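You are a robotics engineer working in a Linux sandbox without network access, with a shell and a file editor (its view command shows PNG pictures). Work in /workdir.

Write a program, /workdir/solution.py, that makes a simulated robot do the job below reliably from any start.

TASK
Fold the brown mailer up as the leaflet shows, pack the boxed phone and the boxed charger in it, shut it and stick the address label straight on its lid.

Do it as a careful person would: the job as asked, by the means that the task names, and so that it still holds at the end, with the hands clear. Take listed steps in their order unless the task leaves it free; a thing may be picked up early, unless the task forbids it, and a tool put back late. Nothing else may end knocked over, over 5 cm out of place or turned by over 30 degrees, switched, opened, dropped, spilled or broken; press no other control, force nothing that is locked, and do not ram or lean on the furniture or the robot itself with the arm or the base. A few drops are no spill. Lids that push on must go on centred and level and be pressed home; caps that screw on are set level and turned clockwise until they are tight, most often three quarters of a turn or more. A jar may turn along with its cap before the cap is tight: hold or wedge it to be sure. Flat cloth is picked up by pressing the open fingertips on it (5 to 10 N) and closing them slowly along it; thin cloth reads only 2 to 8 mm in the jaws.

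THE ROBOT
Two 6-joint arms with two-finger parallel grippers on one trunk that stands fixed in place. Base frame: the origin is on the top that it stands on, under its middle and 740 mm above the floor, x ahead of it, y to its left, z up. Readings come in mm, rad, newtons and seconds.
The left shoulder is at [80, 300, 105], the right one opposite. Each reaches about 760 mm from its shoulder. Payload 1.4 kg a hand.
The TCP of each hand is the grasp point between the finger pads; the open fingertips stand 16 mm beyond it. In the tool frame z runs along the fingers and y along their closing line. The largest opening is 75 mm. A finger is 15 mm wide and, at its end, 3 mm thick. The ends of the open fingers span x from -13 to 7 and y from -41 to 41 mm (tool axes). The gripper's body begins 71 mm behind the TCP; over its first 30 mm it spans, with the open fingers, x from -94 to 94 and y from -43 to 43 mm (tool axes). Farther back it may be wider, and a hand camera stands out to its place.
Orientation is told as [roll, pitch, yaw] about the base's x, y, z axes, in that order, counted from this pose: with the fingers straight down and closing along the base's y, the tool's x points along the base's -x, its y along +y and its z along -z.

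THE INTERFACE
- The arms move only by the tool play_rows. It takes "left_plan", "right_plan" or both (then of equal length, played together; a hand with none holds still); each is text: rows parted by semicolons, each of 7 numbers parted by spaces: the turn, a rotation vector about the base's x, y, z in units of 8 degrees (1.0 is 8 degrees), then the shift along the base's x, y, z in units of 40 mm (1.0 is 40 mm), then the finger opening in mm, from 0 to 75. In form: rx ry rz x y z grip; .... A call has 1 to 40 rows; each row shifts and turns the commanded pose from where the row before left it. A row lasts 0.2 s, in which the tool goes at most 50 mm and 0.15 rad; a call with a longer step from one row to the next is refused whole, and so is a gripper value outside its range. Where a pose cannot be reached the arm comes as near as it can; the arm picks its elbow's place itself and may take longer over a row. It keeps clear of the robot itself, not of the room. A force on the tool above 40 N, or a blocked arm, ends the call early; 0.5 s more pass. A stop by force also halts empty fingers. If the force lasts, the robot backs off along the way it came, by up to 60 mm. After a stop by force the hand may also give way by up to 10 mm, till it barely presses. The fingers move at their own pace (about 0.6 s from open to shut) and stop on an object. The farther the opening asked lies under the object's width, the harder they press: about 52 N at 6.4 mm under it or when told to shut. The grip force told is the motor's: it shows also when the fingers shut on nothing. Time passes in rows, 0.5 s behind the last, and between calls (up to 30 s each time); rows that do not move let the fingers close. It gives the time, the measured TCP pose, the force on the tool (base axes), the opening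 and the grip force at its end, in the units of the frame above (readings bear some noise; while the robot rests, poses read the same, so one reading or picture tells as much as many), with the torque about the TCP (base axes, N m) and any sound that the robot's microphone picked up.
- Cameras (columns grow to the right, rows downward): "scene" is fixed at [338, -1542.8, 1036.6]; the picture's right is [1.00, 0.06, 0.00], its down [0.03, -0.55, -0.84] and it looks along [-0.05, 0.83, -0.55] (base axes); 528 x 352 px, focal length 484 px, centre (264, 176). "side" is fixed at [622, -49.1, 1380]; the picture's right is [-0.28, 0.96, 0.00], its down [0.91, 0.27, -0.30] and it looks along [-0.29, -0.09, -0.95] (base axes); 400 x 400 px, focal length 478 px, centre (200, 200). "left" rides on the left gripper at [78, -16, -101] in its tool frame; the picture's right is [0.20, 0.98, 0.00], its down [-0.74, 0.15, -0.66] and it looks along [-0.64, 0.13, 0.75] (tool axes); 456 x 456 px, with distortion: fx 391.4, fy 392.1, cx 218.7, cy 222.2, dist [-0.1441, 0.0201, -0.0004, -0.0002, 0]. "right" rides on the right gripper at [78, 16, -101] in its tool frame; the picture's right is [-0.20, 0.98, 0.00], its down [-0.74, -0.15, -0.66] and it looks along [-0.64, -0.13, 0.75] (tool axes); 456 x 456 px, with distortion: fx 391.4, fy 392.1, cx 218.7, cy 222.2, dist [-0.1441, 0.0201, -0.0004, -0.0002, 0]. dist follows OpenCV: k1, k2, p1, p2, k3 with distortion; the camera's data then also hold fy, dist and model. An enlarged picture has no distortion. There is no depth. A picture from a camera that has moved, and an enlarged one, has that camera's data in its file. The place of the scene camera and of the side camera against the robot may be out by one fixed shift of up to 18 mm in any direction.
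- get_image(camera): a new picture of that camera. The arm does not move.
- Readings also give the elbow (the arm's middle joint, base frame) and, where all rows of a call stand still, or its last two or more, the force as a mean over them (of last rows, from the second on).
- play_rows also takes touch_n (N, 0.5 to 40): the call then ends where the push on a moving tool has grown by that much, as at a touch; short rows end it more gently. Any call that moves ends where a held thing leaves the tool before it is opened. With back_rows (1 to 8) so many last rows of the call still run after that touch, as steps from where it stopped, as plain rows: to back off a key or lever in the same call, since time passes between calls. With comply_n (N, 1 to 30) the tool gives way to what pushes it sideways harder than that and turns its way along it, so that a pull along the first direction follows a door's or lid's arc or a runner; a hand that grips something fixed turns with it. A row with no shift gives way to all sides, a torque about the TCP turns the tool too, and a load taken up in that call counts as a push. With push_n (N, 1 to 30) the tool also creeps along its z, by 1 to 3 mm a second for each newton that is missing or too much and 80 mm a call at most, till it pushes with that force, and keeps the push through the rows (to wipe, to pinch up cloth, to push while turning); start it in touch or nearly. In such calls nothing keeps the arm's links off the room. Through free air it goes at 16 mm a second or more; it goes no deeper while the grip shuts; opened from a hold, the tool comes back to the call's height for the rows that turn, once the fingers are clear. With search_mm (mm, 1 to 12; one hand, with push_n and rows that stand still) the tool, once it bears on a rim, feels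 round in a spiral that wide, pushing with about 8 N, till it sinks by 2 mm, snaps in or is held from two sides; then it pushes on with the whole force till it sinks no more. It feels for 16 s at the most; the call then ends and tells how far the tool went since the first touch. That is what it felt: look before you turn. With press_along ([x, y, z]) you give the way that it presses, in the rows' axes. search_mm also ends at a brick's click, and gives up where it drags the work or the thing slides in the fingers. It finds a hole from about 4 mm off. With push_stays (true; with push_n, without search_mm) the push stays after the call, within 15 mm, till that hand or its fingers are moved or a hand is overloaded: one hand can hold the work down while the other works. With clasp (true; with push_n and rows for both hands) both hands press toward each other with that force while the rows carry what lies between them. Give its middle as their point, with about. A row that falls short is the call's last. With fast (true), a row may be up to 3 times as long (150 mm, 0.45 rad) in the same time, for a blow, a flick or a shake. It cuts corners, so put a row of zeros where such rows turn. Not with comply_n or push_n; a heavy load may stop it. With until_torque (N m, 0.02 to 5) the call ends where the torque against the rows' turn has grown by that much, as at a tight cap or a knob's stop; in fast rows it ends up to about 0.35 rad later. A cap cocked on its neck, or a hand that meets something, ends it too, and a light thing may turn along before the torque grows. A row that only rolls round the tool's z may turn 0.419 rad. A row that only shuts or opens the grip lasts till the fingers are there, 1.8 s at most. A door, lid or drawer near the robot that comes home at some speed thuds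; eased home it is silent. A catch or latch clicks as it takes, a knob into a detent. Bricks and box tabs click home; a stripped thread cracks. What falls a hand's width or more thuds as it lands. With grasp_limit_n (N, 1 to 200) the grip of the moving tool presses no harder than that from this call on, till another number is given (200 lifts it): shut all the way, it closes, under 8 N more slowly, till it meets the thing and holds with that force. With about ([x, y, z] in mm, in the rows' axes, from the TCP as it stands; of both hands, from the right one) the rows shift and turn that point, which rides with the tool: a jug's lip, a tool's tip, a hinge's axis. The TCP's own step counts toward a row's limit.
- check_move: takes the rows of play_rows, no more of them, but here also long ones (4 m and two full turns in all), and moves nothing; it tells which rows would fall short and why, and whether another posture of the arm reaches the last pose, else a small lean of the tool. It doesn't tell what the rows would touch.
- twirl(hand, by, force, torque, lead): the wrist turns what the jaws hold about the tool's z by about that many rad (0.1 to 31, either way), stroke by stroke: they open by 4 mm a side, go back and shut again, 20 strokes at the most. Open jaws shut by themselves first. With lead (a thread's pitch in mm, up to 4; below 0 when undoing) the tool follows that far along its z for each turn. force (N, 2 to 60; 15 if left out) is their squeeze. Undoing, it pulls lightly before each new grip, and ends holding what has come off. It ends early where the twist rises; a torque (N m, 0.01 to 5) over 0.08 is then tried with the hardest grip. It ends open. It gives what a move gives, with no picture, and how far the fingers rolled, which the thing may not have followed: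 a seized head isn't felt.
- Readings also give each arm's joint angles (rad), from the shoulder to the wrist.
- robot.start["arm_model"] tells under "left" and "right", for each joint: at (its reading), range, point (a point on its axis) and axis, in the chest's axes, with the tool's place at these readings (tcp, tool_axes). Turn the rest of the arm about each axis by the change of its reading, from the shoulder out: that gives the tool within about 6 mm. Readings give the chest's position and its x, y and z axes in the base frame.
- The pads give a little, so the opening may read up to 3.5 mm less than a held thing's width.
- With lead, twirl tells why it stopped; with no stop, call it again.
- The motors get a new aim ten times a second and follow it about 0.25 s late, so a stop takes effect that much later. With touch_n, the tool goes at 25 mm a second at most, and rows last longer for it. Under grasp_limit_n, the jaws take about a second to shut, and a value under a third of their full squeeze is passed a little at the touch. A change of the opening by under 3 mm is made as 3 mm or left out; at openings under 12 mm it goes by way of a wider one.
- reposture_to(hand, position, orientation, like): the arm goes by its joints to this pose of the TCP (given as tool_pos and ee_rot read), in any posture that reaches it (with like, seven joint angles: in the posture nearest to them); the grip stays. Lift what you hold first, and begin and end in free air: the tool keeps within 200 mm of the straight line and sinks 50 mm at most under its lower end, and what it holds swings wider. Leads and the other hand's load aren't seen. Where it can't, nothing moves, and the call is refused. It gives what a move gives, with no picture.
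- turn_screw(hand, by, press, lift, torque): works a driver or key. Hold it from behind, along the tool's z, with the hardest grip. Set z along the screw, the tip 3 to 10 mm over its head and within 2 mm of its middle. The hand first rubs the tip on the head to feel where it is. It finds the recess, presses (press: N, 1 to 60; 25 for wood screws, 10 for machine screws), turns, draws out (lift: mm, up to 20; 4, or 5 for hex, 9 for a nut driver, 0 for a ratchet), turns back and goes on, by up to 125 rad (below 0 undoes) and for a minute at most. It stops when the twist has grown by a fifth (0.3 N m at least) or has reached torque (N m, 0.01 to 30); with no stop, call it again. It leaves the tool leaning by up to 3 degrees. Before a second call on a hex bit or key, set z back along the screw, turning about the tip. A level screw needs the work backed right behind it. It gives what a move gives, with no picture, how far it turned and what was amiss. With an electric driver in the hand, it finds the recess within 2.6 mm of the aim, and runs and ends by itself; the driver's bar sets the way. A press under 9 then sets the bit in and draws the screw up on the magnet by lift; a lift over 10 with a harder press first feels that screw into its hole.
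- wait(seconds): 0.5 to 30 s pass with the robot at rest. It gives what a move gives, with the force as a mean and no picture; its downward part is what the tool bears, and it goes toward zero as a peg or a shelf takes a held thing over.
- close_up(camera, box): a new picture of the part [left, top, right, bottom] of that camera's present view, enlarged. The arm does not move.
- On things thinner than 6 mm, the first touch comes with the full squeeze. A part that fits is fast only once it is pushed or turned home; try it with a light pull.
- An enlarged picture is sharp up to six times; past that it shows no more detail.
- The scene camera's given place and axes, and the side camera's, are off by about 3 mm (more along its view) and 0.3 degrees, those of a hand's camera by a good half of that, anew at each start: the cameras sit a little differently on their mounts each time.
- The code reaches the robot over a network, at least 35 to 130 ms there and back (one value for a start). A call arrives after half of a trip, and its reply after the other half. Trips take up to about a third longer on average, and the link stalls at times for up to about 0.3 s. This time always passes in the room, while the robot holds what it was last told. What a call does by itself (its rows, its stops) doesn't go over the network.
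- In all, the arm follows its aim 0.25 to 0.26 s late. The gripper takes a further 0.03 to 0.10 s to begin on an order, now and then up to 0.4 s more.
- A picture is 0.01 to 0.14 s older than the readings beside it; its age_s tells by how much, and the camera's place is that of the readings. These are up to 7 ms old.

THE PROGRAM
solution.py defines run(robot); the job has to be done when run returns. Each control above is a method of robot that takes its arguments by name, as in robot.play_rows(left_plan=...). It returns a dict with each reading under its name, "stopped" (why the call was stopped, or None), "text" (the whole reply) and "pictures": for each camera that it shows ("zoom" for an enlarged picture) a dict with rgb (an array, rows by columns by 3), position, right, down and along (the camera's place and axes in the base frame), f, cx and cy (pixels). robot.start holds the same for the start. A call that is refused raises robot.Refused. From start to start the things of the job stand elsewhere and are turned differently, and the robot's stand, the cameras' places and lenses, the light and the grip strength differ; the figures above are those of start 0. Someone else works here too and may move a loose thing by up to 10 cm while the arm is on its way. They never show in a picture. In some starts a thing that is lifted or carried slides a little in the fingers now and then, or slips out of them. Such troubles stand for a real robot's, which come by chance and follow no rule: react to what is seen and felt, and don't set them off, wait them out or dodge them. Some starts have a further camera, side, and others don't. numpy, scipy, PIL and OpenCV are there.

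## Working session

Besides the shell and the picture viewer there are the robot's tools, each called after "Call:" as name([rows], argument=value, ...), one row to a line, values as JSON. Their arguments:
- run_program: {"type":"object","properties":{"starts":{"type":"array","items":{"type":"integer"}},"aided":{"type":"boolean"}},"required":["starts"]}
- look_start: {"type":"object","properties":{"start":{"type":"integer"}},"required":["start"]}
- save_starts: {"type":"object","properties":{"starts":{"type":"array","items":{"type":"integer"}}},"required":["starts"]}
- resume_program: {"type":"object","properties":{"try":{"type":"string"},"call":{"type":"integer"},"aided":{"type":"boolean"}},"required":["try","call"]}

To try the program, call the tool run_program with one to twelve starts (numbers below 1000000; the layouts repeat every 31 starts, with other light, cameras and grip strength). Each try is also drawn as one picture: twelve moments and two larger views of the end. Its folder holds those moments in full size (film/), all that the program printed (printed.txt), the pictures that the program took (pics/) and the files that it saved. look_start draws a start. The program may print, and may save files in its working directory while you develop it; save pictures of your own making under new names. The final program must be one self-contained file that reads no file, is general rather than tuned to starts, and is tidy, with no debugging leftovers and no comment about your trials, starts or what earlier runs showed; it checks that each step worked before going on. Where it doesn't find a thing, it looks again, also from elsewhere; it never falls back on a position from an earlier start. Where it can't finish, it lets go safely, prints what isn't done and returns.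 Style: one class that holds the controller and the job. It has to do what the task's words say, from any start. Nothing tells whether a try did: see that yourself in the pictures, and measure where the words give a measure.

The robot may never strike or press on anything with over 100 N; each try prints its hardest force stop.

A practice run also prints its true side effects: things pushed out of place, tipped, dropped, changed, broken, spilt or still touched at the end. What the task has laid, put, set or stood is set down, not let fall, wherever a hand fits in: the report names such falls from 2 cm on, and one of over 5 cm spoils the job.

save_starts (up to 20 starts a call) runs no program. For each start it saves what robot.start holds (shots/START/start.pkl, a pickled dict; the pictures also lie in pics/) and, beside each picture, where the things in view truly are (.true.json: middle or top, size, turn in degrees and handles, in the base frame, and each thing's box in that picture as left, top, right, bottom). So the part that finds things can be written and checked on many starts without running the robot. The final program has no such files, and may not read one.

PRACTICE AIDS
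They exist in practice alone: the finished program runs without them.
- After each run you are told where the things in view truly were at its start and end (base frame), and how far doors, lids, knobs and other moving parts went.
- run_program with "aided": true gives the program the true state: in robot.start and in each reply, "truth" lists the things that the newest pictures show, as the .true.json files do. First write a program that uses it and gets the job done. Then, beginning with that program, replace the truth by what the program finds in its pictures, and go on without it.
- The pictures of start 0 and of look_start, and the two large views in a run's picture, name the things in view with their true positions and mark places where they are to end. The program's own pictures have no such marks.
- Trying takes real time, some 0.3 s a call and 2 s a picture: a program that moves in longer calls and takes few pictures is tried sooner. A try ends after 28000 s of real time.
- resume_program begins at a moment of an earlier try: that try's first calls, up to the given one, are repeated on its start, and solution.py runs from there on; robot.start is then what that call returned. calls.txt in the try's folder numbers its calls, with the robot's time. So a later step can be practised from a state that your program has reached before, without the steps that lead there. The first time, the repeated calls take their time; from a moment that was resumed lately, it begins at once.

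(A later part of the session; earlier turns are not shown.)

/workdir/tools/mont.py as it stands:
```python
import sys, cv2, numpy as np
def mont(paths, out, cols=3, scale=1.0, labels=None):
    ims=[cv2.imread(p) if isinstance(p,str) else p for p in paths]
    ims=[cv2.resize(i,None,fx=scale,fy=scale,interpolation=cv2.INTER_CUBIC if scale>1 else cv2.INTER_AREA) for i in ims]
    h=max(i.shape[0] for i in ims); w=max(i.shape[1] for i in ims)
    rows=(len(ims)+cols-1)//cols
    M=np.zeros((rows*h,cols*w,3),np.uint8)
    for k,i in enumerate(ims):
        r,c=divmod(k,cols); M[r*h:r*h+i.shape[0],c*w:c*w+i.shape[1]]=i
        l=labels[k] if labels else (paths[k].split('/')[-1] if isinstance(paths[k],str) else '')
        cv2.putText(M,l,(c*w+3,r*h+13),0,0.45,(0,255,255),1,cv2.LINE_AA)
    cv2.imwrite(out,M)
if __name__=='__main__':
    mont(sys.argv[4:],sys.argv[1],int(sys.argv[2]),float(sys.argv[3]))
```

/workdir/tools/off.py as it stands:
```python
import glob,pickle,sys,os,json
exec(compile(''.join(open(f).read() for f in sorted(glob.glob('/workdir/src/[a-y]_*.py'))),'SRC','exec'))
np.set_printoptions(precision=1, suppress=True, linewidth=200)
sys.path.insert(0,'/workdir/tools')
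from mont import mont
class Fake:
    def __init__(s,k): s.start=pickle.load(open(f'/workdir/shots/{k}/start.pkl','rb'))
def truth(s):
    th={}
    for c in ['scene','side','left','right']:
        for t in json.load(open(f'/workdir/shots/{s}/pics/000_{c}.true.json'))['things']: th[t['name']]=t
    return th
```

```bash
cd /workdir && cat dev/fit1.py dev/v3.py | cut -c1-260; cat tools/dry.py
```

```text
from scipy.ndimage import map_coordinates
from scipy.optimize import least_squares
def cardness(rgb):
    f=cv2.GaussianBlur(rgb.astype(np.float32),(0,0),0.8)+6
    return np.log(f[...,0]/f[...,2])*0.5+np.log(f[...,0]/f[...,1])
def samples(poly,step=4):
    P=[];N=[]
    for a,b in zip(poly,np.roll(poly,-1,0)):
        L=np.linalg.norm(b-a)
        if L<6: continue
        t=(b-a)/L
        for s in np.arange(2,L-1.5,step): P.append(a+t*s); N.append([t[1],-t[0]])
    return np.array(P),np.array(N)
SP,SN=samples(OUT)
cut=(abs(abs(SP[:,0])-68.6)<1)&(abs(SP[:,1])>105)&(abs(SP[:,1])<168)
SP,SN=SP[~cut],SN[~cut]
for sx in(1,-1):
  for sy in(1,-1):
    P,N=samples(np.array([(21,99.3),(49,99.3),(49,104),(21,104)])+[0 if sx>0 else -70,0 if sy>0 else -203.3],3)
    SP=np.r_[SP,P];SN=np.r_[SN,-N]
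def hand_mask(rgb):
    g=cv2.GaussianBlur(rgb.astype(np.float32),(0,0),1.5)
    return cv2.dilate(((g.max(-1)<62)).astype(np.uint8),np.ones((7,7)))>0
def delta(x,c): return T(None,c+x[3:6])@T(rv(x[:3]/200))@T(None,-c)
def fit_flat(p,B,C0=None,mask=None,prior=(12,6),reach=(30,20,12,6,4,3)):
    C0=cam_T(p) if C0 is None else C0
    F=cardness(p['rgb']); H,W=F.shape; x=np.zeros(6); c=C0[:3,3]
    if mask is None: mask=np.zeros((H,W),bool)
    N3=np.c_[SN,np.zeros(len(SN))]@B[:3,:3].T
    X=ap(B,np.c_[SP,np.full(len(SP),3.)])
    facing=((c-X)*N3).sum(1)>0
    slot=(abs(SP[:,0])<50)&(abs(SP[:,1])<105)
    for R in reach:
        C=delta(x,c)@C0
        Y=ap(inv(C),X); uv=project(p,X,C)
        t=project(p,X+np.cross([0,0,1],N3),C)-uv; n=np.c_[t[:,1],-t[:,0]]; n/=np.linalg.norm(n,axis=1)[:,None]
        n*=np.sign(((project(p,X+N3,C)-uv)*n).sum(1))[:,None]
        ok=(Y[:,2]>30)&(np.hypot(Y[:,0],Y[:,1])<Y[:,2])&(uv>3).all(1)&(uv[:,0]<W-4)&(uv[:,1]<H-4)
        s=np.arange(-R-2,R+2.1,0.5)
        Q=uv[:,None]+n[:,None]*s[None,:,None]
        pr=map_coordinates(F,[Q[...,1],Q[...,0]],order=1,mode='nearest')
        mk=map_coordinates(mask.astype(np.uint8),[Q[...,1],Q[...,0]],order=0,cval=1)
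        g=(pr[:,:-6]-pr[:,6:])*(1-mk[:,3:-3]); ss=s[3:-3]
        k=(g*np.exp(-0.5*(ss/(R*1.0))**2)).argmax(1); gg=g[np.arange(len(g)),k]
        ok&=gg>0.08
        if ok.sum()<15: return None
        tgt=uv+n*ss[k][:,None]
        def res(x):
            r=((project(p,X[ok],delta(x,c)@C0)-tgt[ok])*n[ok]).sum(1)
            return r
        for it in range(6):
            r=res(x); Jm=np.stack([(res(x+e*0.1)-r)/0.1 for e in np.eye(6)],1)
            w=1/(1+(r/(R/4))**2)/max(1,R/3)**2*0.3
            Pm=np.diag([1/prior[0]**2]*3+[1/prior[1]**2]*3)
            Hs=Jm.T@(Jm*w[:,None])+Pm
            x=x-np.linalg.solve(Hs,Jm.T@(w*r)+Pm@x)
    r=res(x)
    return delta(x,c)@C0,np.linalg.inv(Hs),(abs(r)<1.5).sum(),np.median(abs(r)),x,(X[ok],tgt[ok],n[ok],abs(r)<1.5)
for f in('kin','blank','fit1','model0'): exec(open(f'/workdir/dev/{f}.py').read())
out=pickle.load(open('view/cal13.pkl','rb'))
am=pickle.load(open('shots/13/start.pkl','rb'))['arm_model']
def grav(a,q):
    F=a.frames(q); pt=a.pt
    ms=[(1,1.3,(pt[1]+pt[2])/2),(2,0.9,(pt[2]+pt[3])/2+[40,0,0]),(3,0.45,pt[4]),(4,0.35,pt[5]+[0,0,20]),(5,0.7,pt[5]+[-5,0,-50])]
    tau=np.zeros(6)
    for j in range(6):
        ax=F[j][:3,:3]@a.ax[j]; o=ap(F[j],pt[j])
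        for k,m,c in ms:
            if k>=j: tau[j]+=ax@np.cross((ap(F[k],c)-o)/1000,[0,0,-9.81*m])
    return tau
for h in HANDS:
    a=Arm(am[h]); E=[o for o in out if o[0]==h]
    D=[]
    for _,e,ob,C,cov in E:
        q=np.array(e['r'][h+'_joint angles'])[J]; P,Jm=a.jac(q); Pr=pose_of(e['r'],h)
        D.append((q,Pr,Jm,grav(a,q),inv(Pr)@cam_T(e['pic']),C,np.linalg.cholesky(np.linalg.inv(cov)).T,P))
    print(h,'fk err',np.abs([d[7][:3,3]-d[1][:3,3] for d in D]).max(0), 'tau range',np.min([d[3] for d in D],0),np.max([d[3] for d in D],0))
    for mode in('off','off+cam','off+cam+grav','off+cam+grav+sign'):
        def pred(x,d):
            dq=np.radians(x[:6]+x[12:18]*d[3]+x[18:24]*np.tanh(d[3]/0.05)); v=d[2]@dq
            P=T(rv(v[3:])@d[1][:3,:3],d[1][:3,3]+v[:3])
            return P,P@d[4]@T(rv(np.radians(x[6:9])),x[9:12])
        sig=np.r_[[3]*6,[0.2]*3 if 'cam' in mode else [1e-4]*3,[1.5]*3 if 'cam' in mode else [1e-4]*3,[.3,.3,.3,1,1,1] if 'grav' in mode else [1e-4]*6,[.5]*6 if 'sign' in mode else [1e-4]*6,.5,.5,.2]
        def res(x,raw=False):
            R=[]
            W=T(None,[262+x[24],17+x[25],0])@T(Rz(x[26]))@T(None,[-262,-17,0])
            for d in D:
                P,C=pred(x,d); Ct=W@d[5]
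                e=np.r_[logR(C[:3,:3]@Ct[:3,:3].T)*200,C[:3,3]-Ct[:3,3]]
                R.append(d[6]@e)
            return np.array(R) if raw else np.r_[np.ravel(R),x/sig]
        s=least_squares(res,np.zeros(27),x_scale=sig,loss='soft_l1')
        R=res(s.x,True)
        print(mode,'chi/view',np.sqrt((R**2).sum(1)).round(0).astype(int)); np.set_printoptions(precision=2); print('   ',s.x[:6],s.x[6:12],s.x[12:18],s.x[18:24],s.x[24:]); np.set_printoptions(precision=1)
# dry run of solution.py on a perfect, contact-free robot: python3 tools/dry.py START
import sys,os,pickle,json,numpy as np
k=int(sys.argv[1]); G={}; os.makedirs('/tmp/dry',exist_ok=True); os.chdir('/tmp/dry'); exec(open('/workdir/solution.py').read(),G)
from scipy.spatial.transform import Rotation as Rot
class Robot:
    dry=1
    class Refused(Exception): pass
    def __init__(s):
        s.start=pickle.load(open(f'/workdir/shots/{k}/start.pkl','rb')); th={}
        for c in ['scene','side','left','right']:
            for t in json.load(open(f'/workdir/shots/{k}/pics/000_{c}.true.json'))['things']: th[t['name']]=t
        s.j=G['MailerJob'](s); s.P={h:s.j.read_pose(h) for h in G['HANDS']}; s.r=dict(s.start,text='')
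        if 'STATE' in G:
            st=pickle.loads(G['zlib'].decompress(G['base64'].b64decode(G['STATE']))); s.P=dict(st['sent']); s.upd(); s.r['time']=1; s.start=dict(s.r)
        else: s.start['truth']=list(th.values())
    def upd(s):
        for h,P in s.P.items():
            q=s.j.solve(h,P)[0]; s.r[h+'_joint angles']=np.insert(q,2,0); s.r[h+'_tool_pos']=P[:3,3].copy(); s.r[h+'_ee_rot']=Rot.from_matrix(P[:3,:3]@G['TOOL_DOWN']).as_euler('xyz')
    def play_rows(s,left_plan=None,right_plan=None,**kw):
        s.r=dict(s.r)
        for h,p in(('left',left_plan),('right',right_plan)):
            for row in (p.split(';') if p else []):
                v=np.array(row.split(),float); assert np.linalg.norm(v[:3])*8<8.6 and np.linalg.norm(v[3:6])<1.25,row
                s.P[h]=G['pose'](G['rotation'](v[:3]*8)@s.P[h][:3,:3],s.P[h][:3,3]+v[3:6]*40); s.r[h+'_gripper_width']=v[6]
        s.r['time']+=0.5+0.2*len((left_plan or right_plan).split(';')); s.upd(); return s.r
    def wait(s,seconds): return s.r
    def close_up(s,camera,box): return dict(s.r,pictures={'zoom':dict(rgb=np.zeros((9,9,3),np.uint8))})
    def get_image(s,camera): return dict(s.r,pictures={camera:dict(rgb=np.zeros((9,9,3),np.uint8))})
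G['run'](Robot())
print(''.join(l for l in open('log.txt') if not l.startswith(('#','  T#','MARK'))))
```

```bash
cd /workdir && for r in 036 041 044 047; do echo "=== $r"; grep -v "plan\|MARK" runs/${r}_start13/log.txt | sed 's/ rl[0-9]*//' | cut -c1-150 | head -64; done
```

```text
=== 036
#64 115s est 160 k 5 l tip[29.4 11.2  3. ] lag[-1.4 -1.2  4. ] F[ 5.4  0.9 20.2] w0.0
#64 115s est 160 k 5 r tip[-10.5 -36.7  17.7] lag[ -4.3   1.7 -17.2] F[-8.2 -1.2 12.3] w0.0
  T#66 held [324. 104.   2.] 100 0 back=159 front=79 be-=-68 lid=-70 be+=-70 fe+=-1
  T#69 off [324. 104.   2.] 100 0 back=90 front=79 be-=-38 lid=-24 be+=-40 fe+=-1
#70 136s lid r tip[-29.9 -24.5 133.3] lag[ 4.9 -5.5 16.7] F[-1.7  3.2  0.4] w0.0
  T#71 lid [324. 103.   2.] 100 0 back=112 front=79 be-=-38 lid=-12 be+=-40 fe+=-1 flap=-1
  T#74 lid off [324. 103.   2.] 100 0 back=93 front=79 be-=-38 lid=-13 be+=-40 fe+=-1 flap=-1
  carry trouble [0, 0, 0]
  T#87 S3 [322. -68.   2.] 154 0 back=86 front=79 be-=-38? lid=-17 be+=-39 fe+=-1 flap=-1?
#91 172s hold r tip[-21.5  36.6   3.1] lag[ 1.5 -1.6  3.9] F[ 1.2  0.8 19.2] w0.0
   >> stopped in row 3 (right hand): the force on the tool passed its limit at 40 N (the readings are from after the stop); the commanded pose is now 
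#102 190s est 157 k 8 l tip[17.8 -1.  17.1] lag[ 31.4  -8.  -53.9] F[ 1.3 -4.2 15.1] w0.0
#102 190s est 157 k 8 r tip[-24.2  37.3   4.6] lag[ 4.2 -2.3  2.4] F[1.1 0.9 5.1] w0.0
  T#104 held [336. -77.   2.] 153 0 back=86 front=155 be-=-38? fe-=-59 lid=-17 be+=-39 fe+=-59 flap=-1?
  T#106 off [336. -77.   2.] 153 0 back=86 front=93 be-=-38? fe-=-32 lid=-17 be+=-39 fe+=-32 flap=-1?
#111 211s hold r tip[20.  46.8  3.5] lag[ 0.  -1.8  3.5] F[ 1.7  1.3 20.9] w0.0
  T#112 held [336. -77.   2.] 153 0 back=86 front=93 be-=-38? fe-=-32 lid=-17 be+=-39 fe+=-32 flap=-1?
#116 224s ear l tip[ 36.4 -63.4  25.4] lag[ 2.1 -0.8 -1.8] F[-3.5 -0.2  1. ] w0.0
  T#117 ear [336. -77.   2.] 153 0 back=86 front=84 be-=-38 fe-=152 lid=-17? be+=-39 fe+=-32 flap=-1?
  T#120 ear off [336. -77.   2.] 153 0 back=86 front=82 be-=-38 fe-=91 lid=-17? be+=-39? fe+=-32 flap=-1?
#125 250s ear l tip[-36.3 -65.4  24.8] lag[-2.  -2.6  3.3] F[-2.8  0.6  0.8] w0.0
  T#126 ear [337. -77.   2.] 153 0 back=82 front=82 be-=148 fe-=91 lid=-18 be+=-39? fe+=-32 flap=-1?
  T#129 ear off [337. -77.   2.] 153 0 back=82 front=82 be-=87 fe-=91 lid=-18? be+=-39? fe+=-32 flap=-1?
#133 276s raised l tip[  12.3 -114.2  104.5] lag[ 2.7  2.4 -0.1] F[-3.2 -2.4  0. ] w0.0
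  T#134 raised [337. -78.   2.] 152 0 back=82 front=83 be-=89 fe-=91 i-=5 o-=86 r-=6 lid=-18? be+=-39? fe+=-32 flap=-1?
#137 280s roll l tip[  14.6 -105.1   73.2] lag[ 6.6 -1.5 -6.8] F[-2.9 -1.   3.1] w56.9
  T#138 roll94 [337. -78.   2.] 152 0 back=82 front=82 be-=96 fe-=96 i-=12 o-=91 r-=32 lid=-18? be+=-39 fe+=-32 flap=-1?
#139 282s roll l tip[ 15.9 -93.2  59.9] lag[ 3.7 -1.3 -3.7] F[-0.7 -1.6  1.8] w53.8
  T#140 roll78 [337. -78.   2.] 152 0 back=82 front=82 be-=96 fe-=96 i-=12 o-=91 r-=63 lid=-18? be+=-39 fe+=-32 flap=-1?
#141 283s roll l tip[ 14.1 -89.6  52.3] lag[ 3.5 -1.9 -3.9] F[ 3.  -1.6  0.7] w48.2
  T#142 roll62 [337. -78.   2.] 152 0 back=83 front=83 be-=95 fe-=95 i-=19 o-=91 r-=78 lid=-18? be+=-39 fe+=-32 flap=-1?
#145 287s roll l tip[ 13.3 -92.   41.2] lag[ 8.5 -3.4 -3.6] F[-5.3  1.2  2.9] w40.6
  T#146 roll48 [337. -78.   2.] 152 0 back=85 front=85 be-=92 fe-=92 i-=36 o-=90 r-=89 lid=-18? be+=-39 fe+=-32 flap=-1?
#148 289s roll l tip[ 13.3 -96.8  34.9] lag[ 9.6 -3.4 -7.1] F[-0.3  0.5  4.1] w30.4
  T#149 roll37 [337. -78.   2.] 152 0 back=86 front=86 be-=90 fe-=90 i-=46 o-=89 r-=98 lid=-18? be+=-39 fe+=-32 flap=-1?
#152 292s roll l tip[  13.  -101.    30.2] lag[13.9 -5.  -2.7] F[-6.9  0.8  3.6] w19.8
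  T#153 roll31 [337. -78.   2.] 152 0 back=86 front=86 be-=90 fe-=90 i-=64 o-=89 r-=98 lid=-18? be+=-39 fe+=-32 flap=-1?
#155 295s squeeze l tip[  11.5 -101.4   30.1] lag[ 3.5 -3.6 -0.1] F[ 5.4 -3.6 -2.1] w17.6
  T#156 squeeze [337. -78.   2.] 152 0 back=86 front=86 be-=90 fe-=90 i-=74 o-=89 r-=90 lid=-18? be+=-39 fe+=-32 flap=-1?
  T#159 off [337. -78.   2.] 152 0 back=86 front=86 be-=87 fe-=89 i-=40 o-=52 r-=57 lid=-18? be+=-39? fe+=-32 flap=-1?
=== 041
  carry trouble [0, 0, 0]
  T#228 S4 [320. -12.   2.] -155 0 back=88 front=90 be-=90 fe-=90 i-=98 o-=90 r-=82 lid=-19 be+=-39? fe+=-32 flap=-1
#231 377s hold l tip[ 15.  -40.4   3.2] lag[0.  0.4 3.8] F[ 0.9 -1.2 20.4] w0.0
  T#232 held [320. -12.   2.] -155 0 back=88 front=90 be-=90 fe-=90 i-=98 o-=90 r-=82 lid=-19 be+=-39? fe+=-32 flap=-1?
#236 389s ear r tip[36.8 63.2 24.9] lag[ 4.4 -0.2  0.9] F[-4.4  0.8  0.8] w0.0
  T#237 ear [320. -12.   2.] -155 0 back=88 front=90 be-=90 fe-=90 i-=98 o-=90 r-=82 lid=-19? be+=-39 fe+=163 flap=-1?
  T#240 ear off [321. -12.   2.] -155 0 back=88 front=90 be-=90 fe-=90 i-=98 o-=90 r-=82 lid=-19? be+=-38? fe+=98 flap=-1?
#245 418s ear r tip[-37.   64.6  25.1] lag[-3.  -3.4  1.5] F[ 2.9 -0.5  0.6] w0.0
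  T#246 ear [321. -12.   2.] -155 0 back=88 front=90 be-=90 fe-=90 i-=98 o-=90 r-=82 lid=-19? be+=149 fe+=98 flap=-1?
  T#249 ear off [321. -12.   2.] -155 0 back=88 front=90 be-=90 fe-=90 i-=98 o-=90 r-=82 lid=-19? be+=88 fe+=98 flap=-1?
#252 443s raised r tip[ 15.9 112.4 103.4] lag[-0.9 -0.6  1. ] F[-2.8  2.6 -0.3] w0.0
  T#253 raised [321. -12.   2.] -155 0 back=88 front=90 be-=90 fe-=90 i-=98 o-=90 r-=82 lid=-19? be+=88? fe+=98 i+=5 o+=85 r+=6 flap=-1?
#255 446s roll r tip[ 13.6 103.   75.8] lag[ 2.4  3.1 -5.1] F[-1.   1.1  3.8] w56.8
  T#256 roll94 [321. -12.   2.] -155 0 back=88? front=90 be-=90 fe-=90 i-=98 o-=90 r-=82 lid=-19? be+=90 fe+=98 i+=13 o+=90 r+=29 flap=-1?
#257 447s roll r tip[13.8 91.6 61.3] lag[ 2.9  4.1 -3.9] F[-3.1  2.8  2.6] w54.0
  T#258 roll78 [321. -12.   2.] -155 0 back=88? front=90 be-=90 fe-=90 i-=98 o-=90 r-=82 lid=-19? be+=90 fe+=98 i+=13 o+=90 r+=62 flap=-1?
#259 449s roll r tip[14.5 90.5 52.1] lag[ 2.5  2.9 -3.8] F[-3.2  0.7  2.5] w48.7
  T#260 roll62 [321. -12.   2.] -155 0 back=88? front=90 be-=90 fe-=90 i-=98 o-=90 r-=82 lid=-19? be+=90 fe+=98 i+=10 o+=90 r+=87 flap=-1?
#262 451s roll r tip[13.2 90.3 39.4] lag[ 5.4  6.  -5.6] F[-2.9 -2.6  3.6] w43.0
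  T#263 roll44 [321. -12.   2.] -155 0 back=88? front=90 be-=90 fe-=90 i-=98 o-=90 r-=82 lid=-19? be+=90 fe+=97 i+=24 o+=90 r+=99 flap=-1?
#264 452s roll r tip[13.4 93.1 24.9] lag[ 5.4  6.1 -4.3] F[-0.3 -0.2  2.9] w34.6
  T#265 roll27 [321. -12.   2.] -155 0 back=88? front=90 be-=90 fe-=90 i-=98 o-=90 r-=82 lid=-19? be+=90 fe+=94 i+=48 o+=90 r+=99 flap=-1?
#266 454s roll r tip[14.3 95.4 15. ] lag[ 4.5  6.9 -3.5] F[1.3 0.7 4.4] w28.1
  T#267 roll15 [321. -12.   2.] -155 0 back=88? front=90 be-=90 fe-=90 i-=98 o-=90 r-=82 lid=-19? be+=90 fe+=92 i+=61 o+=90 r+=99 flap=-1?
#268 455s squeeze r tip[13.7 96.2 15.9] lag[1.3 9.3 0.1] F[ 2.9 -0.6 -1.4] w26.0
  T#269 squeeze [321. -12.   2.] -155 0 back=88 front=90 be-=90 fe-=90 i-=98 o-=90 r-=82 lid=-19? be+=90 fe+=90 i+=63 o+=89 r+=98 flap=-1?
#270 458s up r tip[16.  99.1 25.7] lag[-1.   6.4  2.3] F[ 0.1 -1.9 -5. ] w22.6
  T#271 up [320. -13.   2.] -156 0 back=88 front=90 be-=90 fe-=90 i-=98 o-=90 r-=82 lid=-19? be+=90 fe+=90 i+=67 o+=89 r+=95 flap=-1?
#273 461s down r tip[14.4 98.3 18.6] lag[ 0.6  7.2 -4.6] F[ 3.1 -1.8 12.1] w24.5
  T#274 down [320. -13.   2.] -156 0 back=88 front=90 be-=90 fe-=90 i-=98 o-=90 r-=82 lid=-19? be+=90 fe+=90 i+=67 o+=89 r+=95 flap=-1?
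  T#277 off [320. -13.   2.] -156 0 back=88 front=90 be-=90 fe-=90 i-=98 o-=90 r-=82 lid=-19? be+=88 fe+=89 i+=38 o+=56 r+=60 flap=-1?
=== 044
#282 478s sq r tip[ 14.  105.3  36.2] lag[ 1.  -0.3 -2.2] F[ 0.7 -0.2 -0.1] w8.9 g20.0
squeeze 8.9 [90.0, 69.2, 110.8]
#284 479s down r tip[ 14.3 104.8  35.2] lag[ 0.7  0.2 -7.2] F[ 1.5 -0.4 12.5] w8.9 g20.0
down 8.9 [90.0, 69.4, 110.7]
   >> heard: click, click
#286 480s down r tip[ 13.7 105.9  32.4] lag[  1.3  -0.9 -10.4] F[ 5.8  0.5 22.3] w9.1 g21.4
down 9.1 [89.8, 80.6, 99.8]
#288 482s down r tip[ 13.9 105.6  27.9] lag[  1.1  -0.6 -11.9] F[ 8.6 -0.2 25.1] w9.2 g21.4
down 9.2 [89.9, 80.6, 99.7]
open 20.2 [89.6, 80.4, 98.9]
  T#299 done [322. -14.   2.] -155 0 back=89? front=90? be-=90 fe-=90? i-=98 o-=90 r-=82 lid=-19? be+=90 fe+=90 i+=99 o+=90 r+=80 flap=-1?
=== 047
  T#301 s [322. -14.   2.] -155 0 back=89? front=90 be-=90 fe-=90? i-=98 o-=90 r-=82 lid=-19 be+=90? fe+=90 i+=99 o+=90 r+=80 flap=-1
  carry trouble [0, 0, 0]
   !! limit -1.4 left [ 45.  28.  29.  84. 105. -20.]
  T#311 S5 [317.   0.   2.] 180 0 back=89 front=90 be-=90 fe-=90? i-=98 o-=90 r-=82 lid=-19 be+=90? fe+=90? i+=99 o+=90 r+=80
#314 523s hold r tip[25.5 66.2  3.6] lag[-0.5 -1.2  3.4] F[ 1.1 -0.  19.4] w0.0 g41.5
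#317 533s at l tip[-116.7  -43.   203.1] lag[ 0.1 -2.  -3.7] F[ 4.1 -0.3 -1.6] w36.1 g0.1
#319 539s bent l tip[-118.8  -41.8  173.1] lag[-3.3 -3.2  1.2] F[ 3.4 -2.8  1.8] w2.2 g56.3
  T#320 flap [318.  -1.   2.] 180 0 back=89 front=90 be-=90? fe-=90? i-=98 o-=90? r-=82 lid=-31 be+=90? fe+=90? i+=99 o+=90 r+=80 flap=120
  T#325 flap off [318.  -1.   2.] 180 0 back=89 front=90 be-=90? fe-=90? i-=98 o-=90? r-=82 lid=-25 be+=90? fe+=90? i+=99 o+=90 r+=80 flap=70
#329 563s at l tip[ -91.9 -115.5  120.3] lag[-1.2 -0.5 -3.1] F[-1.3 -1.2  2. ] w40.1 g0.0
#331 567s bent l tip[-76.6 -96.3 127.9] lag[ 1.   2.6 -2.2] F[ 0.8 -5.  -1.1] w2.9 g4.9
  T#332 wing [319.  -1.   2.] 179 0 back=90 front=90 be-=90? fe-=90? i-=98 w-=99 o-=90 r-=82 lid=-24 be+=90? fe+=90? i+=99 o+=90 r+=80 flap=70
  T#336 wing off [319.  -1.   2.] 179 0 back=90 front=90 be-=90? fe-=90? i-=98 w-=49 o-=90 r-=82 lid=-25 be+=90? fe+=90? i+=99 o+=90 r+=80 flap=70
#339 580s in l tip[-89.5 -59.4 126.7] lag[ 2.5 -1.   0.8] F[-2.  -3.8  1. ] w33.0 g0.4
  T#340 in [321.  -2.   2.] 178 0 back=90 front=90 be-=90? fe-=90? i-=98 w-=145 o-=90 r-=82 lid=-26 be+=90? fe+=90? i+=99 o+=90 r+=80 flap=70
#341 583s nip l tip[-98.4 -58.6 123. ] lag[ 1.9 -1.8  0. ] F[2.1 0.3 0.2] w10.3 g1.4
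  T#342 nip [321.  -2.   2.] 178 0 back=90 front=90 be-=90? fe-=90? i-=98 w-=169 o-=90 r-=82 lid=-27 be+=90? fe+=90? i+=99 o+=90 r+=80 flap=70
  T#345 open [321.  -2.   2.] 178 0 back=90 front=90 be-=90? fe-=90? i-=98 w-=98 o-=90 r-=82 lid=-26 be+=90? fe+=90? i+=99 o+=90 r+=80 flap=70
  T#347 nip off [321.  -2.   2.] 178 0 back=90 front=90 be-=90? fe-=90? i-=98 w-=98 o-=90 r-=82 lid=-25 be+=90? fe+=90? i+=99 o+=90 r+=80 flap=70?
#353 611s hold l tip[ 25.7 -66.2   3.5] lag[-0.7  1.2  3.5] F[ 2.6 -1.5 18.5] w0.0 g42.7
#355 617s at r tip[-92.6 116.1 118.5] lag[ 0.9 -0.1 -1.1] F[-1.6  0.7  1.1] w40.0 g0.2
   >> stopped in row 1 (right hand): the held thing left the tool; the commanded pose is now the measured one
#357 619s bent r tip[-87.8 114.5 120.8] lag[0. 0. 0.] F[-2.8 -0.8  0.3] w3.1 g6.2
  T#358 wing [322.  -2.   2.] 178 0 back=89 front=90 be-=90? fe-=90? i-=98 w-=98 o-=90 r-=82 lid=-24 be+=90? fe+=90? i+=99 w+=13 o+=90 r+=80 flap=70
  T#362 wing off [324.  -1.   2.] 179 0 back=90 front=90 be-=90? fe-=90? i-=98 w-=98 o-=90? r-=82 lid=-22 be+=90? fe+=90? i+=99 w+=37 o+=90 r+=80 flap
#365 633s in r tip[-83.8  62.  129.7] lag[ 1.6 -1.6 -1. ] F[2. 3. 1.] w33.0 g0.1
  T#366 in [326.   0.   2.] -179 0 back=90 front=90 be-=90? fe-=90? i-=98 w-=98 o-=90? r-=82 lid=-22 be+=90? fe+=90? i+=99 w+=138 o+=90 r+=80 flap=70
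#367 635s nip r tip[-93.   60.  126.6] lag[ 1.1  0.4 -1.8] F[ 4.4 -0.3  0.4] w10.8 g1.7
  T#368 nip [327.   0.   2.] -179 0 back=90 front=90 be-=90? fe-=90? i-=98 w-=98 o-=90? r-=82 lid=-23 be+=90? fe+=90? i+=99 w+=166 o+=90 r+=80 flap=70
  T#370 open [327.   0.   2.] -179 0 back=90 front=90 be-=90? fe-=90? i-=98 w-=98 o-=90? r-=82 lid=-22 be+=90? fe+=90? i+=99 w+=87 o+=90 r+=80 flap=70
  T#372 nip off [327.   0.   2.] -179 0 back=90 front=90 be-=90? fe-=90? i-=98 w-=98 o-=90? r-=82 lid=-21 be+=90? fe+=90? i+=99 w+=87 o+=90 r+=80 flap
  T#378 end [327.   0.   2.] -179 0 back=90 front=90? be-=90? fe-=90? i-=98 w-=98 o-=90? r-=82 lid=-21 be+=90? fe+=90? i+=99 w+=87 o+=90 r+=80 flap=70
```

```bash
cd /workdir && python3 - <<'EOF'
import sys; sys.path.insert(0,'tools')
from off import *
import scipy; print(scipy.__version__, np.__version__, cv2.__version__)
for k in range(31):
    p=Fake(k).start['pictures']; t=truth(k)
    g=lambda n:(np.array(t[n]['centre'][:2]).astype(int).tolist(),int(t[n]['yaw'])) if n in t else None
    oth=[(n[:14],np.array(v['centre'][:2]).astype(int).tolist()) for n,v in t.items() if not n.startswith(('brown','boxed','address','label')) and v['centre'][0]>-20 and abs(v['centre'][1])<900]
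    print(k,np.array(p['side']['position']).astype(int),int(p['side']['f']),np.array(p['scene']['position']).astype(int),int(p['scene']['f']),g('boxed phone'),g('boxed charger'),oth)
print({k:(type(v),np.shape(v)) for k,v in p['left'].items()})
EOF
cat dev/maps.py | cut -c1-220 | head -50
```

```text
1.16.1 2.3.5 4.12.0
0 [ 622  -49 1380] 477 [  338 -1542  1036] 483 ([309, -468], 90) ([186, -474], -100) []
1 [ 741 -362 1386] 447 [  520 -1050  1149] 421 ([299, -630], 112) ([157, -593], 177) []
2 [ 436   47 1111] 329 [  994 -1028   869] 483 ([312, -614], -166) ([173, -538], 15) []
3 [ 415   77 1103] 363 [  453 -1023   716] 309 ([313, -671], 99) ([131, -635], -149) []
4 [ 576  169 1374] 466 [-112  492  873] 356 ([286, -313], -107) ([154, -248], 93) []
5 [ 508   33 1074] 328 [ 625 -628  951] 313 ([280, -626], 62) ([134, -594], 91) []
6 [ 509  186 1064] 319 [ 507 -472  834] 320 ([258, -230], -36) ([147, -195], -91) []
7 [ 415   28 1133] 323 [ 1050 -1346  1216] 483 ([311, -659], -6) ([163, -582], -59) []
8 [ 585 -384 1445] 462 [ 463 -813  915] 302 ([276, -662], -92) ([153, -600], 90) []
9 [ 396   87 1105] 373 [ 877 -916 1101] 469 ([318, -631], -31) ([161, -581], 18) []
10 [ 556 -265 1463] 458 [ 1154 -1213  1223] 483 ([317, -620], 155) ([171, -581], -68) []
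11 [ 617 -392 1423] 433 [680 257 918] 321 ([272, -644], 174) ([180, -541], -75) []
12 [ 526  -24 1054] 326 [ 797 -978 1008] 474 ([285, -567], 33) ([147, -605], 131) []
13 [ 610 -357 1404] 467 [-162  496  851] 360 ([286, -343], -174) ([173, -410], 87) []
14 [ 620 -259 1452] 443 [ 472 -762  966] 286 ([268, -674], 109) ([148, -605], -168) []
15 [ 546  -43 1062] 331 [ 672 -998 1096] 449 ([272, -572], 122) ([114, -630], 125) []
16 [ 431  -30 1115] 284 [  990 -1104   824] 483 ([281, -654], 83) ([167, -546], 27) []
17 [ 570  199 1387] 488 [ 419 -797  930] 288 ([276, -653], 87) ([161, -545], 152) []
18 [ 472   62 1084] 346 [  505 -1002   640] 331 ([315, -612], -95) ([194, -588], -41) []
19 [ 441  -24 1422] 457 [596 304 902] 350 ([310, -454], -15) ([158, -498], 69) []
20 [ 233   19 1125] 323 [ 533 -780  920] 299 ([280, -664], 86) ([131, -609], 67) []
21 [ 439 -101 1089] 339 [518 469 895] 415 ([289, -396], -22) ([171, -386], -81) []
22 [ 532  -84 1075] 324 [742 366 757] 478 ([280, -602], -102) ([152, -495], -33) []
23 [ 375  150 1075] 373 [ 711 -912 1207] 437 ([290, -663], 82) ([167, -636], -29) []
24 [ 401  104 1084] 376 [ 400 -770  954] 301 ([295, -641], 75) ([185, -605], 65) []
25 [ 582 -380 1425] 471 [ 776 -965 1084] 469 ([246, -620], -70) ([135, -629], -9) []
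26 [ 412   47 1088] 351 [  986 -1472  1019] 483 ([282, -614], -145) ([129, -553], 99) []
27 [ 703 -395 1373] 469 [ 1533 -1497  1387] 483 ([275, -595], 94) ([164, -541], 96) []
28 [ 389 -447 1124] 312 [  437 -1040   680] 317 ([315, -657], -119) ([142, -611], -59) []
29 [ 568 -227 1462] 493 [  921 -1171  1428] 483 ([320, -620], -139) ([151, -635], 126) []
30 [ 547 -174 1066] 310 [ 1260 -1644  1409] 483 ([319, -525], -109) ([168, -498], 142) []
{'position': (<class 'numpy.ndarray'>, (3,)), 'right': (<class 'numpy.ndarray'>, (3,)), 'down': (<class 'numpy.ndarray'>, (3,)), 'along': (<class 'numpy.ndarray'>, (3,)), 'f': (<class 'float'>, ()), 'cx': (<class 'float'>, ()), 'cy': (<class 'float'>, ()), 'fy': (<class 'float'>, ()), 'dist': (<class 'numpy.ndarray'>, (5,)), 'model': (<class 'str'>, ()), 'age_s': (<class 'float'>, ()), 'rgb': (<class 'numpy.ndarray'>, (456, 456, 3))}
for f in('kin','blank'): exec(open(f'/workdir/dev/{f}.py').read())
import sys,os; sys.path.insert(0,'tools')
from mont import mont
def truth(s):
    th={}
    for c in ['scene','side','left','right']:
        for t in json.load(open(f'shots/{s}/pics/000_{c}.true.json'))['things']: th[t['name']]=t
    return th
if __name__=='__main__':
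  ims=[]; S=0.25
  for s in range(31):
    st=pickle.load(open(f'shots/{s}/start.pkl','rb')); p=st['pictures']['side']; th=truth(s)
    xs=np.arange(-200,520,1/S); ys=np.arange(-800,700,1/S)
    G=np.stack(list(np.meshgrid(xs,ys,indexing='ij'))+[np.zeros((len(xs),len(ys)))],-1)
    uv=project(p,G).astype(np.float32); im=cv2.remap(p['rgb'],uv[...,0],uv[...,1],cv2.INTER_LINEAR)[:,:,::-1].copy()
    px=lambda P:np.round((np.asarray(P)[:,[1,0]]-[ys[0],xs[0]])*S).astype(np.int32)
    m=th['brown mailer']; B=T(Rz(m['yaw']-90),m['centre'])
    cv2.polylines(im,[px(ap(B,np.c_[OUT,0*OUT[:,0]]))],True,(0,255,255),1)
    for n in('label feeder','address label','boxed phone','boxed charger'):
        if n in th:
            t=th[n]; cv2.polylines(im,[px(ap(T(Rz(t['yaw']),t['centre']),np.array([[1,1,0],[1,-1,0],[-1,-1,0],[-1,1,0]])*np.array(t['size'])/2))],True,(0,0,255),1)
    for c in([60,300],[60,-300],[0,0]): cv2.circle(im,tuple(px([c])[0]),int(45*S),(0,255,0),1)
    cv2.line(im,tuple(px([[400,-800]])[0]),tuple(px([[400,700]])[0]),(255,0,255),1)
    ims.append(im)
  mont(ims,'view/a.png',4,1.0,[str(s) for s in range(31)])
```

```bash
cd /workdir && ls && wc -l src/* dev/* tools/* && cat src/a_head.py
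```

```text
__pycache__
dev
mk.sh
old
pics
runs
sh.sh
shots
show.sh
solution.py
src
start0
tools
view
   181 src/a_head.py
   176 src/b_arm.py
   138 src/c_plan.py
    84 src/z_dev.py
     5 dev/blank.py
   102 dev/ctl.py
    28 dev/e1.py
    26 dev/e2.py
    20 dev/e3.py
    25 dev/e4.py
    21 dev/e5.py
    58 dev/fit1.py
    14 dev/flapmap.py
   399 dev/h.py
    30 dev/help.py
    77 dev/kin.py
    25 dev/maps.py
     1 dev/model0.py
    11 dev/reach.py
    19 dev/rect.py
    17 dev/t1.py
    16 dev/t2.py
    14 dev/t3.py
    12 dev/v1.py
    22 dev/v2.py
    36 dev/v3.py
    36 dev/v3b.py
    21 dev/wingmap.py
    18 dev/x1.py
    13 dev/x2.py
    20 dev/x3.py
    15 dev/x4.py
     5 dev/x5.py
     4 dev/x6.py
    10 dev/x7.py
     4 dev/x8.py
    34 dev/x9.py
    30 tools/dry.py
    14 tools/mont.py
    12 tools/off.py
  1793 total
"""Folds a roll-end mailer, packs a phone and a charger in it, shuts it and labels it.

Lengths are in mm and angles in degrees; joint angles alone are in radians. Poses are 4 x 4 matrices.
The mailer's frame has its origin under the middle of its floor, X toward the front wall and Z up.
"""
import cv2
import numpy as np
from scipy.ndimage import map_coordinates

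HANDS = ('left', 'right')
OTHER = {'left': 'right', 'right': 'left'}
JOINTS = [0, 1, 3, 4, 5, 6]
TOOL_DOWN = np.diag([-1.0, 1.0, -1.0])
UP = np.array([0.0, 0.0, 1.0])
TIP = np.array([-3.0, 0.0, 16.0])
SAG_PER_NM = np.array([0.0, 0.14, 0.14, 0.55, 0.55, 0.0])

# The hand as balls (x, y, z, radius) in the tool's frame: one shut finger, from its tip back, and the rest.
FINGER = np.array([(1, 2, 12, 4), (-2, 3, -2, 7), (0, 6, -18, 8), (-24, 5, -18, 6), (-2, 10, -36, 10),
                   (-24, 10, -36, 10), (-44, 8, -36, 8), (-6, 14, -58, 13), (-32, 14, -58, 13), (-58, 14, -60, 13),
                   (-84, 14, -64, 12)], float)
PALM = np.array([(x, y, -83, 13) for x in (-5, -44, -83) for y in (-31, 0, 31)]
                + [(-44, 0, z, 30) for z in (-115, -145, -175)] + [(-82, 0, -110, 16), (15, 0, -120, 8),
                                                                   (45, 0, -118, 10)], float)
HAND_CAMERA = (83.0, 16.0, -112.0, 18.0)

CARD = 3.0
# Each panel: parent, a point of its crease, the axis that folds it inward, and its outline in the flat blank.
PANELS = {
    'floor': (None, None, None, [(66.4, 108.2), (-66.4, 108.2), (-66.4, -108.2), (66.4, -108.2)]),
    'front': ('floor', (66.4, 0), (0, -1), [(66.4, -105), (129.3, -105), (129.3, 105), (66.4, 105)]),
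    'back': ('floor', (-66.4, 0), (0, 1), [(-66.4, 105), (-129.3, 105), (-129.3, -105), (-66.4, -105)]),
    'lid': ('back', (-129.3, 0), (0, 1), [(-129.3, 97), (-259, 97), (-259, -97), (-129.3, -97)]),
    'flap': ('lid', (-259, 0), (0, 1), [(-259, 92.5), (-296, 92.5), (-310, 86), (-315.7, 72),
                                        (-315.7, -72), (-310, -86), (-296, -92.5), (-259, -92.5)]),
}
for side in (1, -1):
    ear = [(69.3, 104.8), (127, 104.8), (125, 141.7), (111.3, 167), (69.3, 167)]
    for name, parent, crease, outline in (
            ('front ear', 'front', 104.8, ear),
            ('back ear', 'back', 104.8, [(-x, y) for x, y in ear[::-1]]),
            ('wing', 'lid', 96.4, [(-132.4, 96.4), (-134, 105), (-138, 114.6), (-146, 124), (-157, 133),
                                   (-186, 150.7), (-233, 150.7), (-252, 96.4)][::-1]),
            ('outer', 'floor', 108.2, [(67.9, 108.2), (67.9, 171.2), (-67.9, 171.2), (-67.9, 108.2)]),
            ('rim', ('outer', side), 171.2, [(63.6, 171.2), (63.6, 178), (-63.6, 178), (-63.6, 171.2)]),
            ('inner', ('rim', side), 178.0, [(63.6, 178), (60.7, 238.5), (-60.7, 238.5), (-63.6, 178)])):
        PANELS[name, side] = (parent, (0, side * crease), (side, 0), [(x, side * y) for x, y in outline][::side])


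def vec(*values):
    return np.array(values, float)


def norm(v):
    return float(np.linalg.norm(v))


def unit(v):
    return np.asarray(v, float) / norm(v)


def sin(degrees):
    return np.sin(np.radians(degrees))


def cos(degrees):
    return np.cos(np.radians(degrees))


def wrap(degrees, period=360.0):
    return (degrees + period / 2) % period - period / 2


def bearing(v):
    return float(np.degrees(np.arctan2(v[1], v[0])))


def rotation(vector):
    """The rotation matrix of a rotation vector in degrees."""
    return cv2.Rodrigues(np.radians(np.asarray(vector, float)))[0]


def rotation_vector(matrix):
    return np.degrees(cv2.Rodrigues(np.ascontiguousarray(matrix[:3, :3]))[0].ravel())


def pose(axes=None, place=(0, 0, 0)):
    matrix = np.eye(4)
    matrix[:3, 3] = place
    if axes is not None:
        matrix[:3, :3] = axes
    return matrix


def shift(*offset):
    return pose(None, np.ravel(offset))


def turn(vector, centre):
    """The motion that turns by a rotation vector about a point."""
    axes = rotation(vector)
    return pose(axes, centre - axes @ centre)


def flat_pose(x, y, yaw):
    return pose(rotation([0, 0, yaw]), (x, y, 0))


def yaw_of(matrix):
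    return bearing(matrix[:2, 0])


def inverse(matrix):
    return pose(matrix[:3, :3].T, -matrix[:3, :3].T @ matrix[:3, 3])


def apply(matrix, points):
    return np.asarray(points, float) @ matrix[:3, :3].T + matrix[:3, 3]


def nearest_axes(matrix):
    u, _, vt = np.linalg.svd(matrix)
    return u @ vt


def between(first, last, part):
    step = rotation_vector(last[:3, :3] @ first[:3, :3].T)
    return pose(rotation(step * part) @ first[:3, :3], first[:3, 3] + part * (last[:3, 3] - first[:3, 3]))


def tool_axes(camera, lean=0.0, roll=0.0):
    """Axes of a tool whose camera is at the given bearing.

    With lean the fingers point away from the camera's side, with roll they swing along their closing line.
    """
    return rotation([0, 0, camera + 180]) @ rotation([0, -lean, 0]) @ rotation([roll, 0, 0]) @ TOOL_DOWN


def tip_pose(axes, place, point=TIP):
    """The pose of the TCP that puts a point of the tool at a place."""
    return pose(axes, np.asarray(place, float) - axes @ np.asarray(point, float))


def panel_pose(name, folds):
    """The motion that takes a panel from the flat blank to its folded place."""
    parent, crease, axis, _ = PANELS[name]
    if parent is None:
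        return np.eye(4)
    return panel_pose(parent, folds) @ turn(vec(*axis, 0) * folds.get(name, 0.0), vec(*crease, CARD / 2))


def block(frame, low, high):
    """An obstacle: the pose of a cuboid's middle, and its half sizes."""
    low, high = np.asarray(low, float), np.asarray(high, float)
    return frame @ shift((low + high) / 2), (high - low) / 2


def gaps(balls, blocks):
    """The distance from each ball to the nearest block, below zero within it."""
    frames, halves = blocks
    local = np.einsum('bji,bkj->bki', frames[:, :3, :3], balls[None, :, :3] - frames[:, None, :3, 3])
    beyond = abs(local) - halves[:, None]
    distance = np.sqrt((np.maximum(beyond, 0) ** 2).sum(2)) + np.minimum(beyond.max(2), 0)
    return distance.min(0) - balls[:, 3]


def descend(cost, scales, steps=(1.0, 0.5, 0.25, 0.12), start=None):
    """A pattern search for the cheapest point; entries of scale zero stay as they are."""
    point = np.zeros(len(scales)) if start is None else np.array(start, float)
    best = cost(point)
    for step in steps:
        moves = [sign * step * row for row in np.diag(scales) if row.any() for sign in (1, -1)]
        improved = best > 1e-9
        while improved:
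            improved = False
            for move in moves:
                value = cost(point + move)
                if value < best - 1e-6:
                    point, best, improved = point + move, value, True
    return point, best
```

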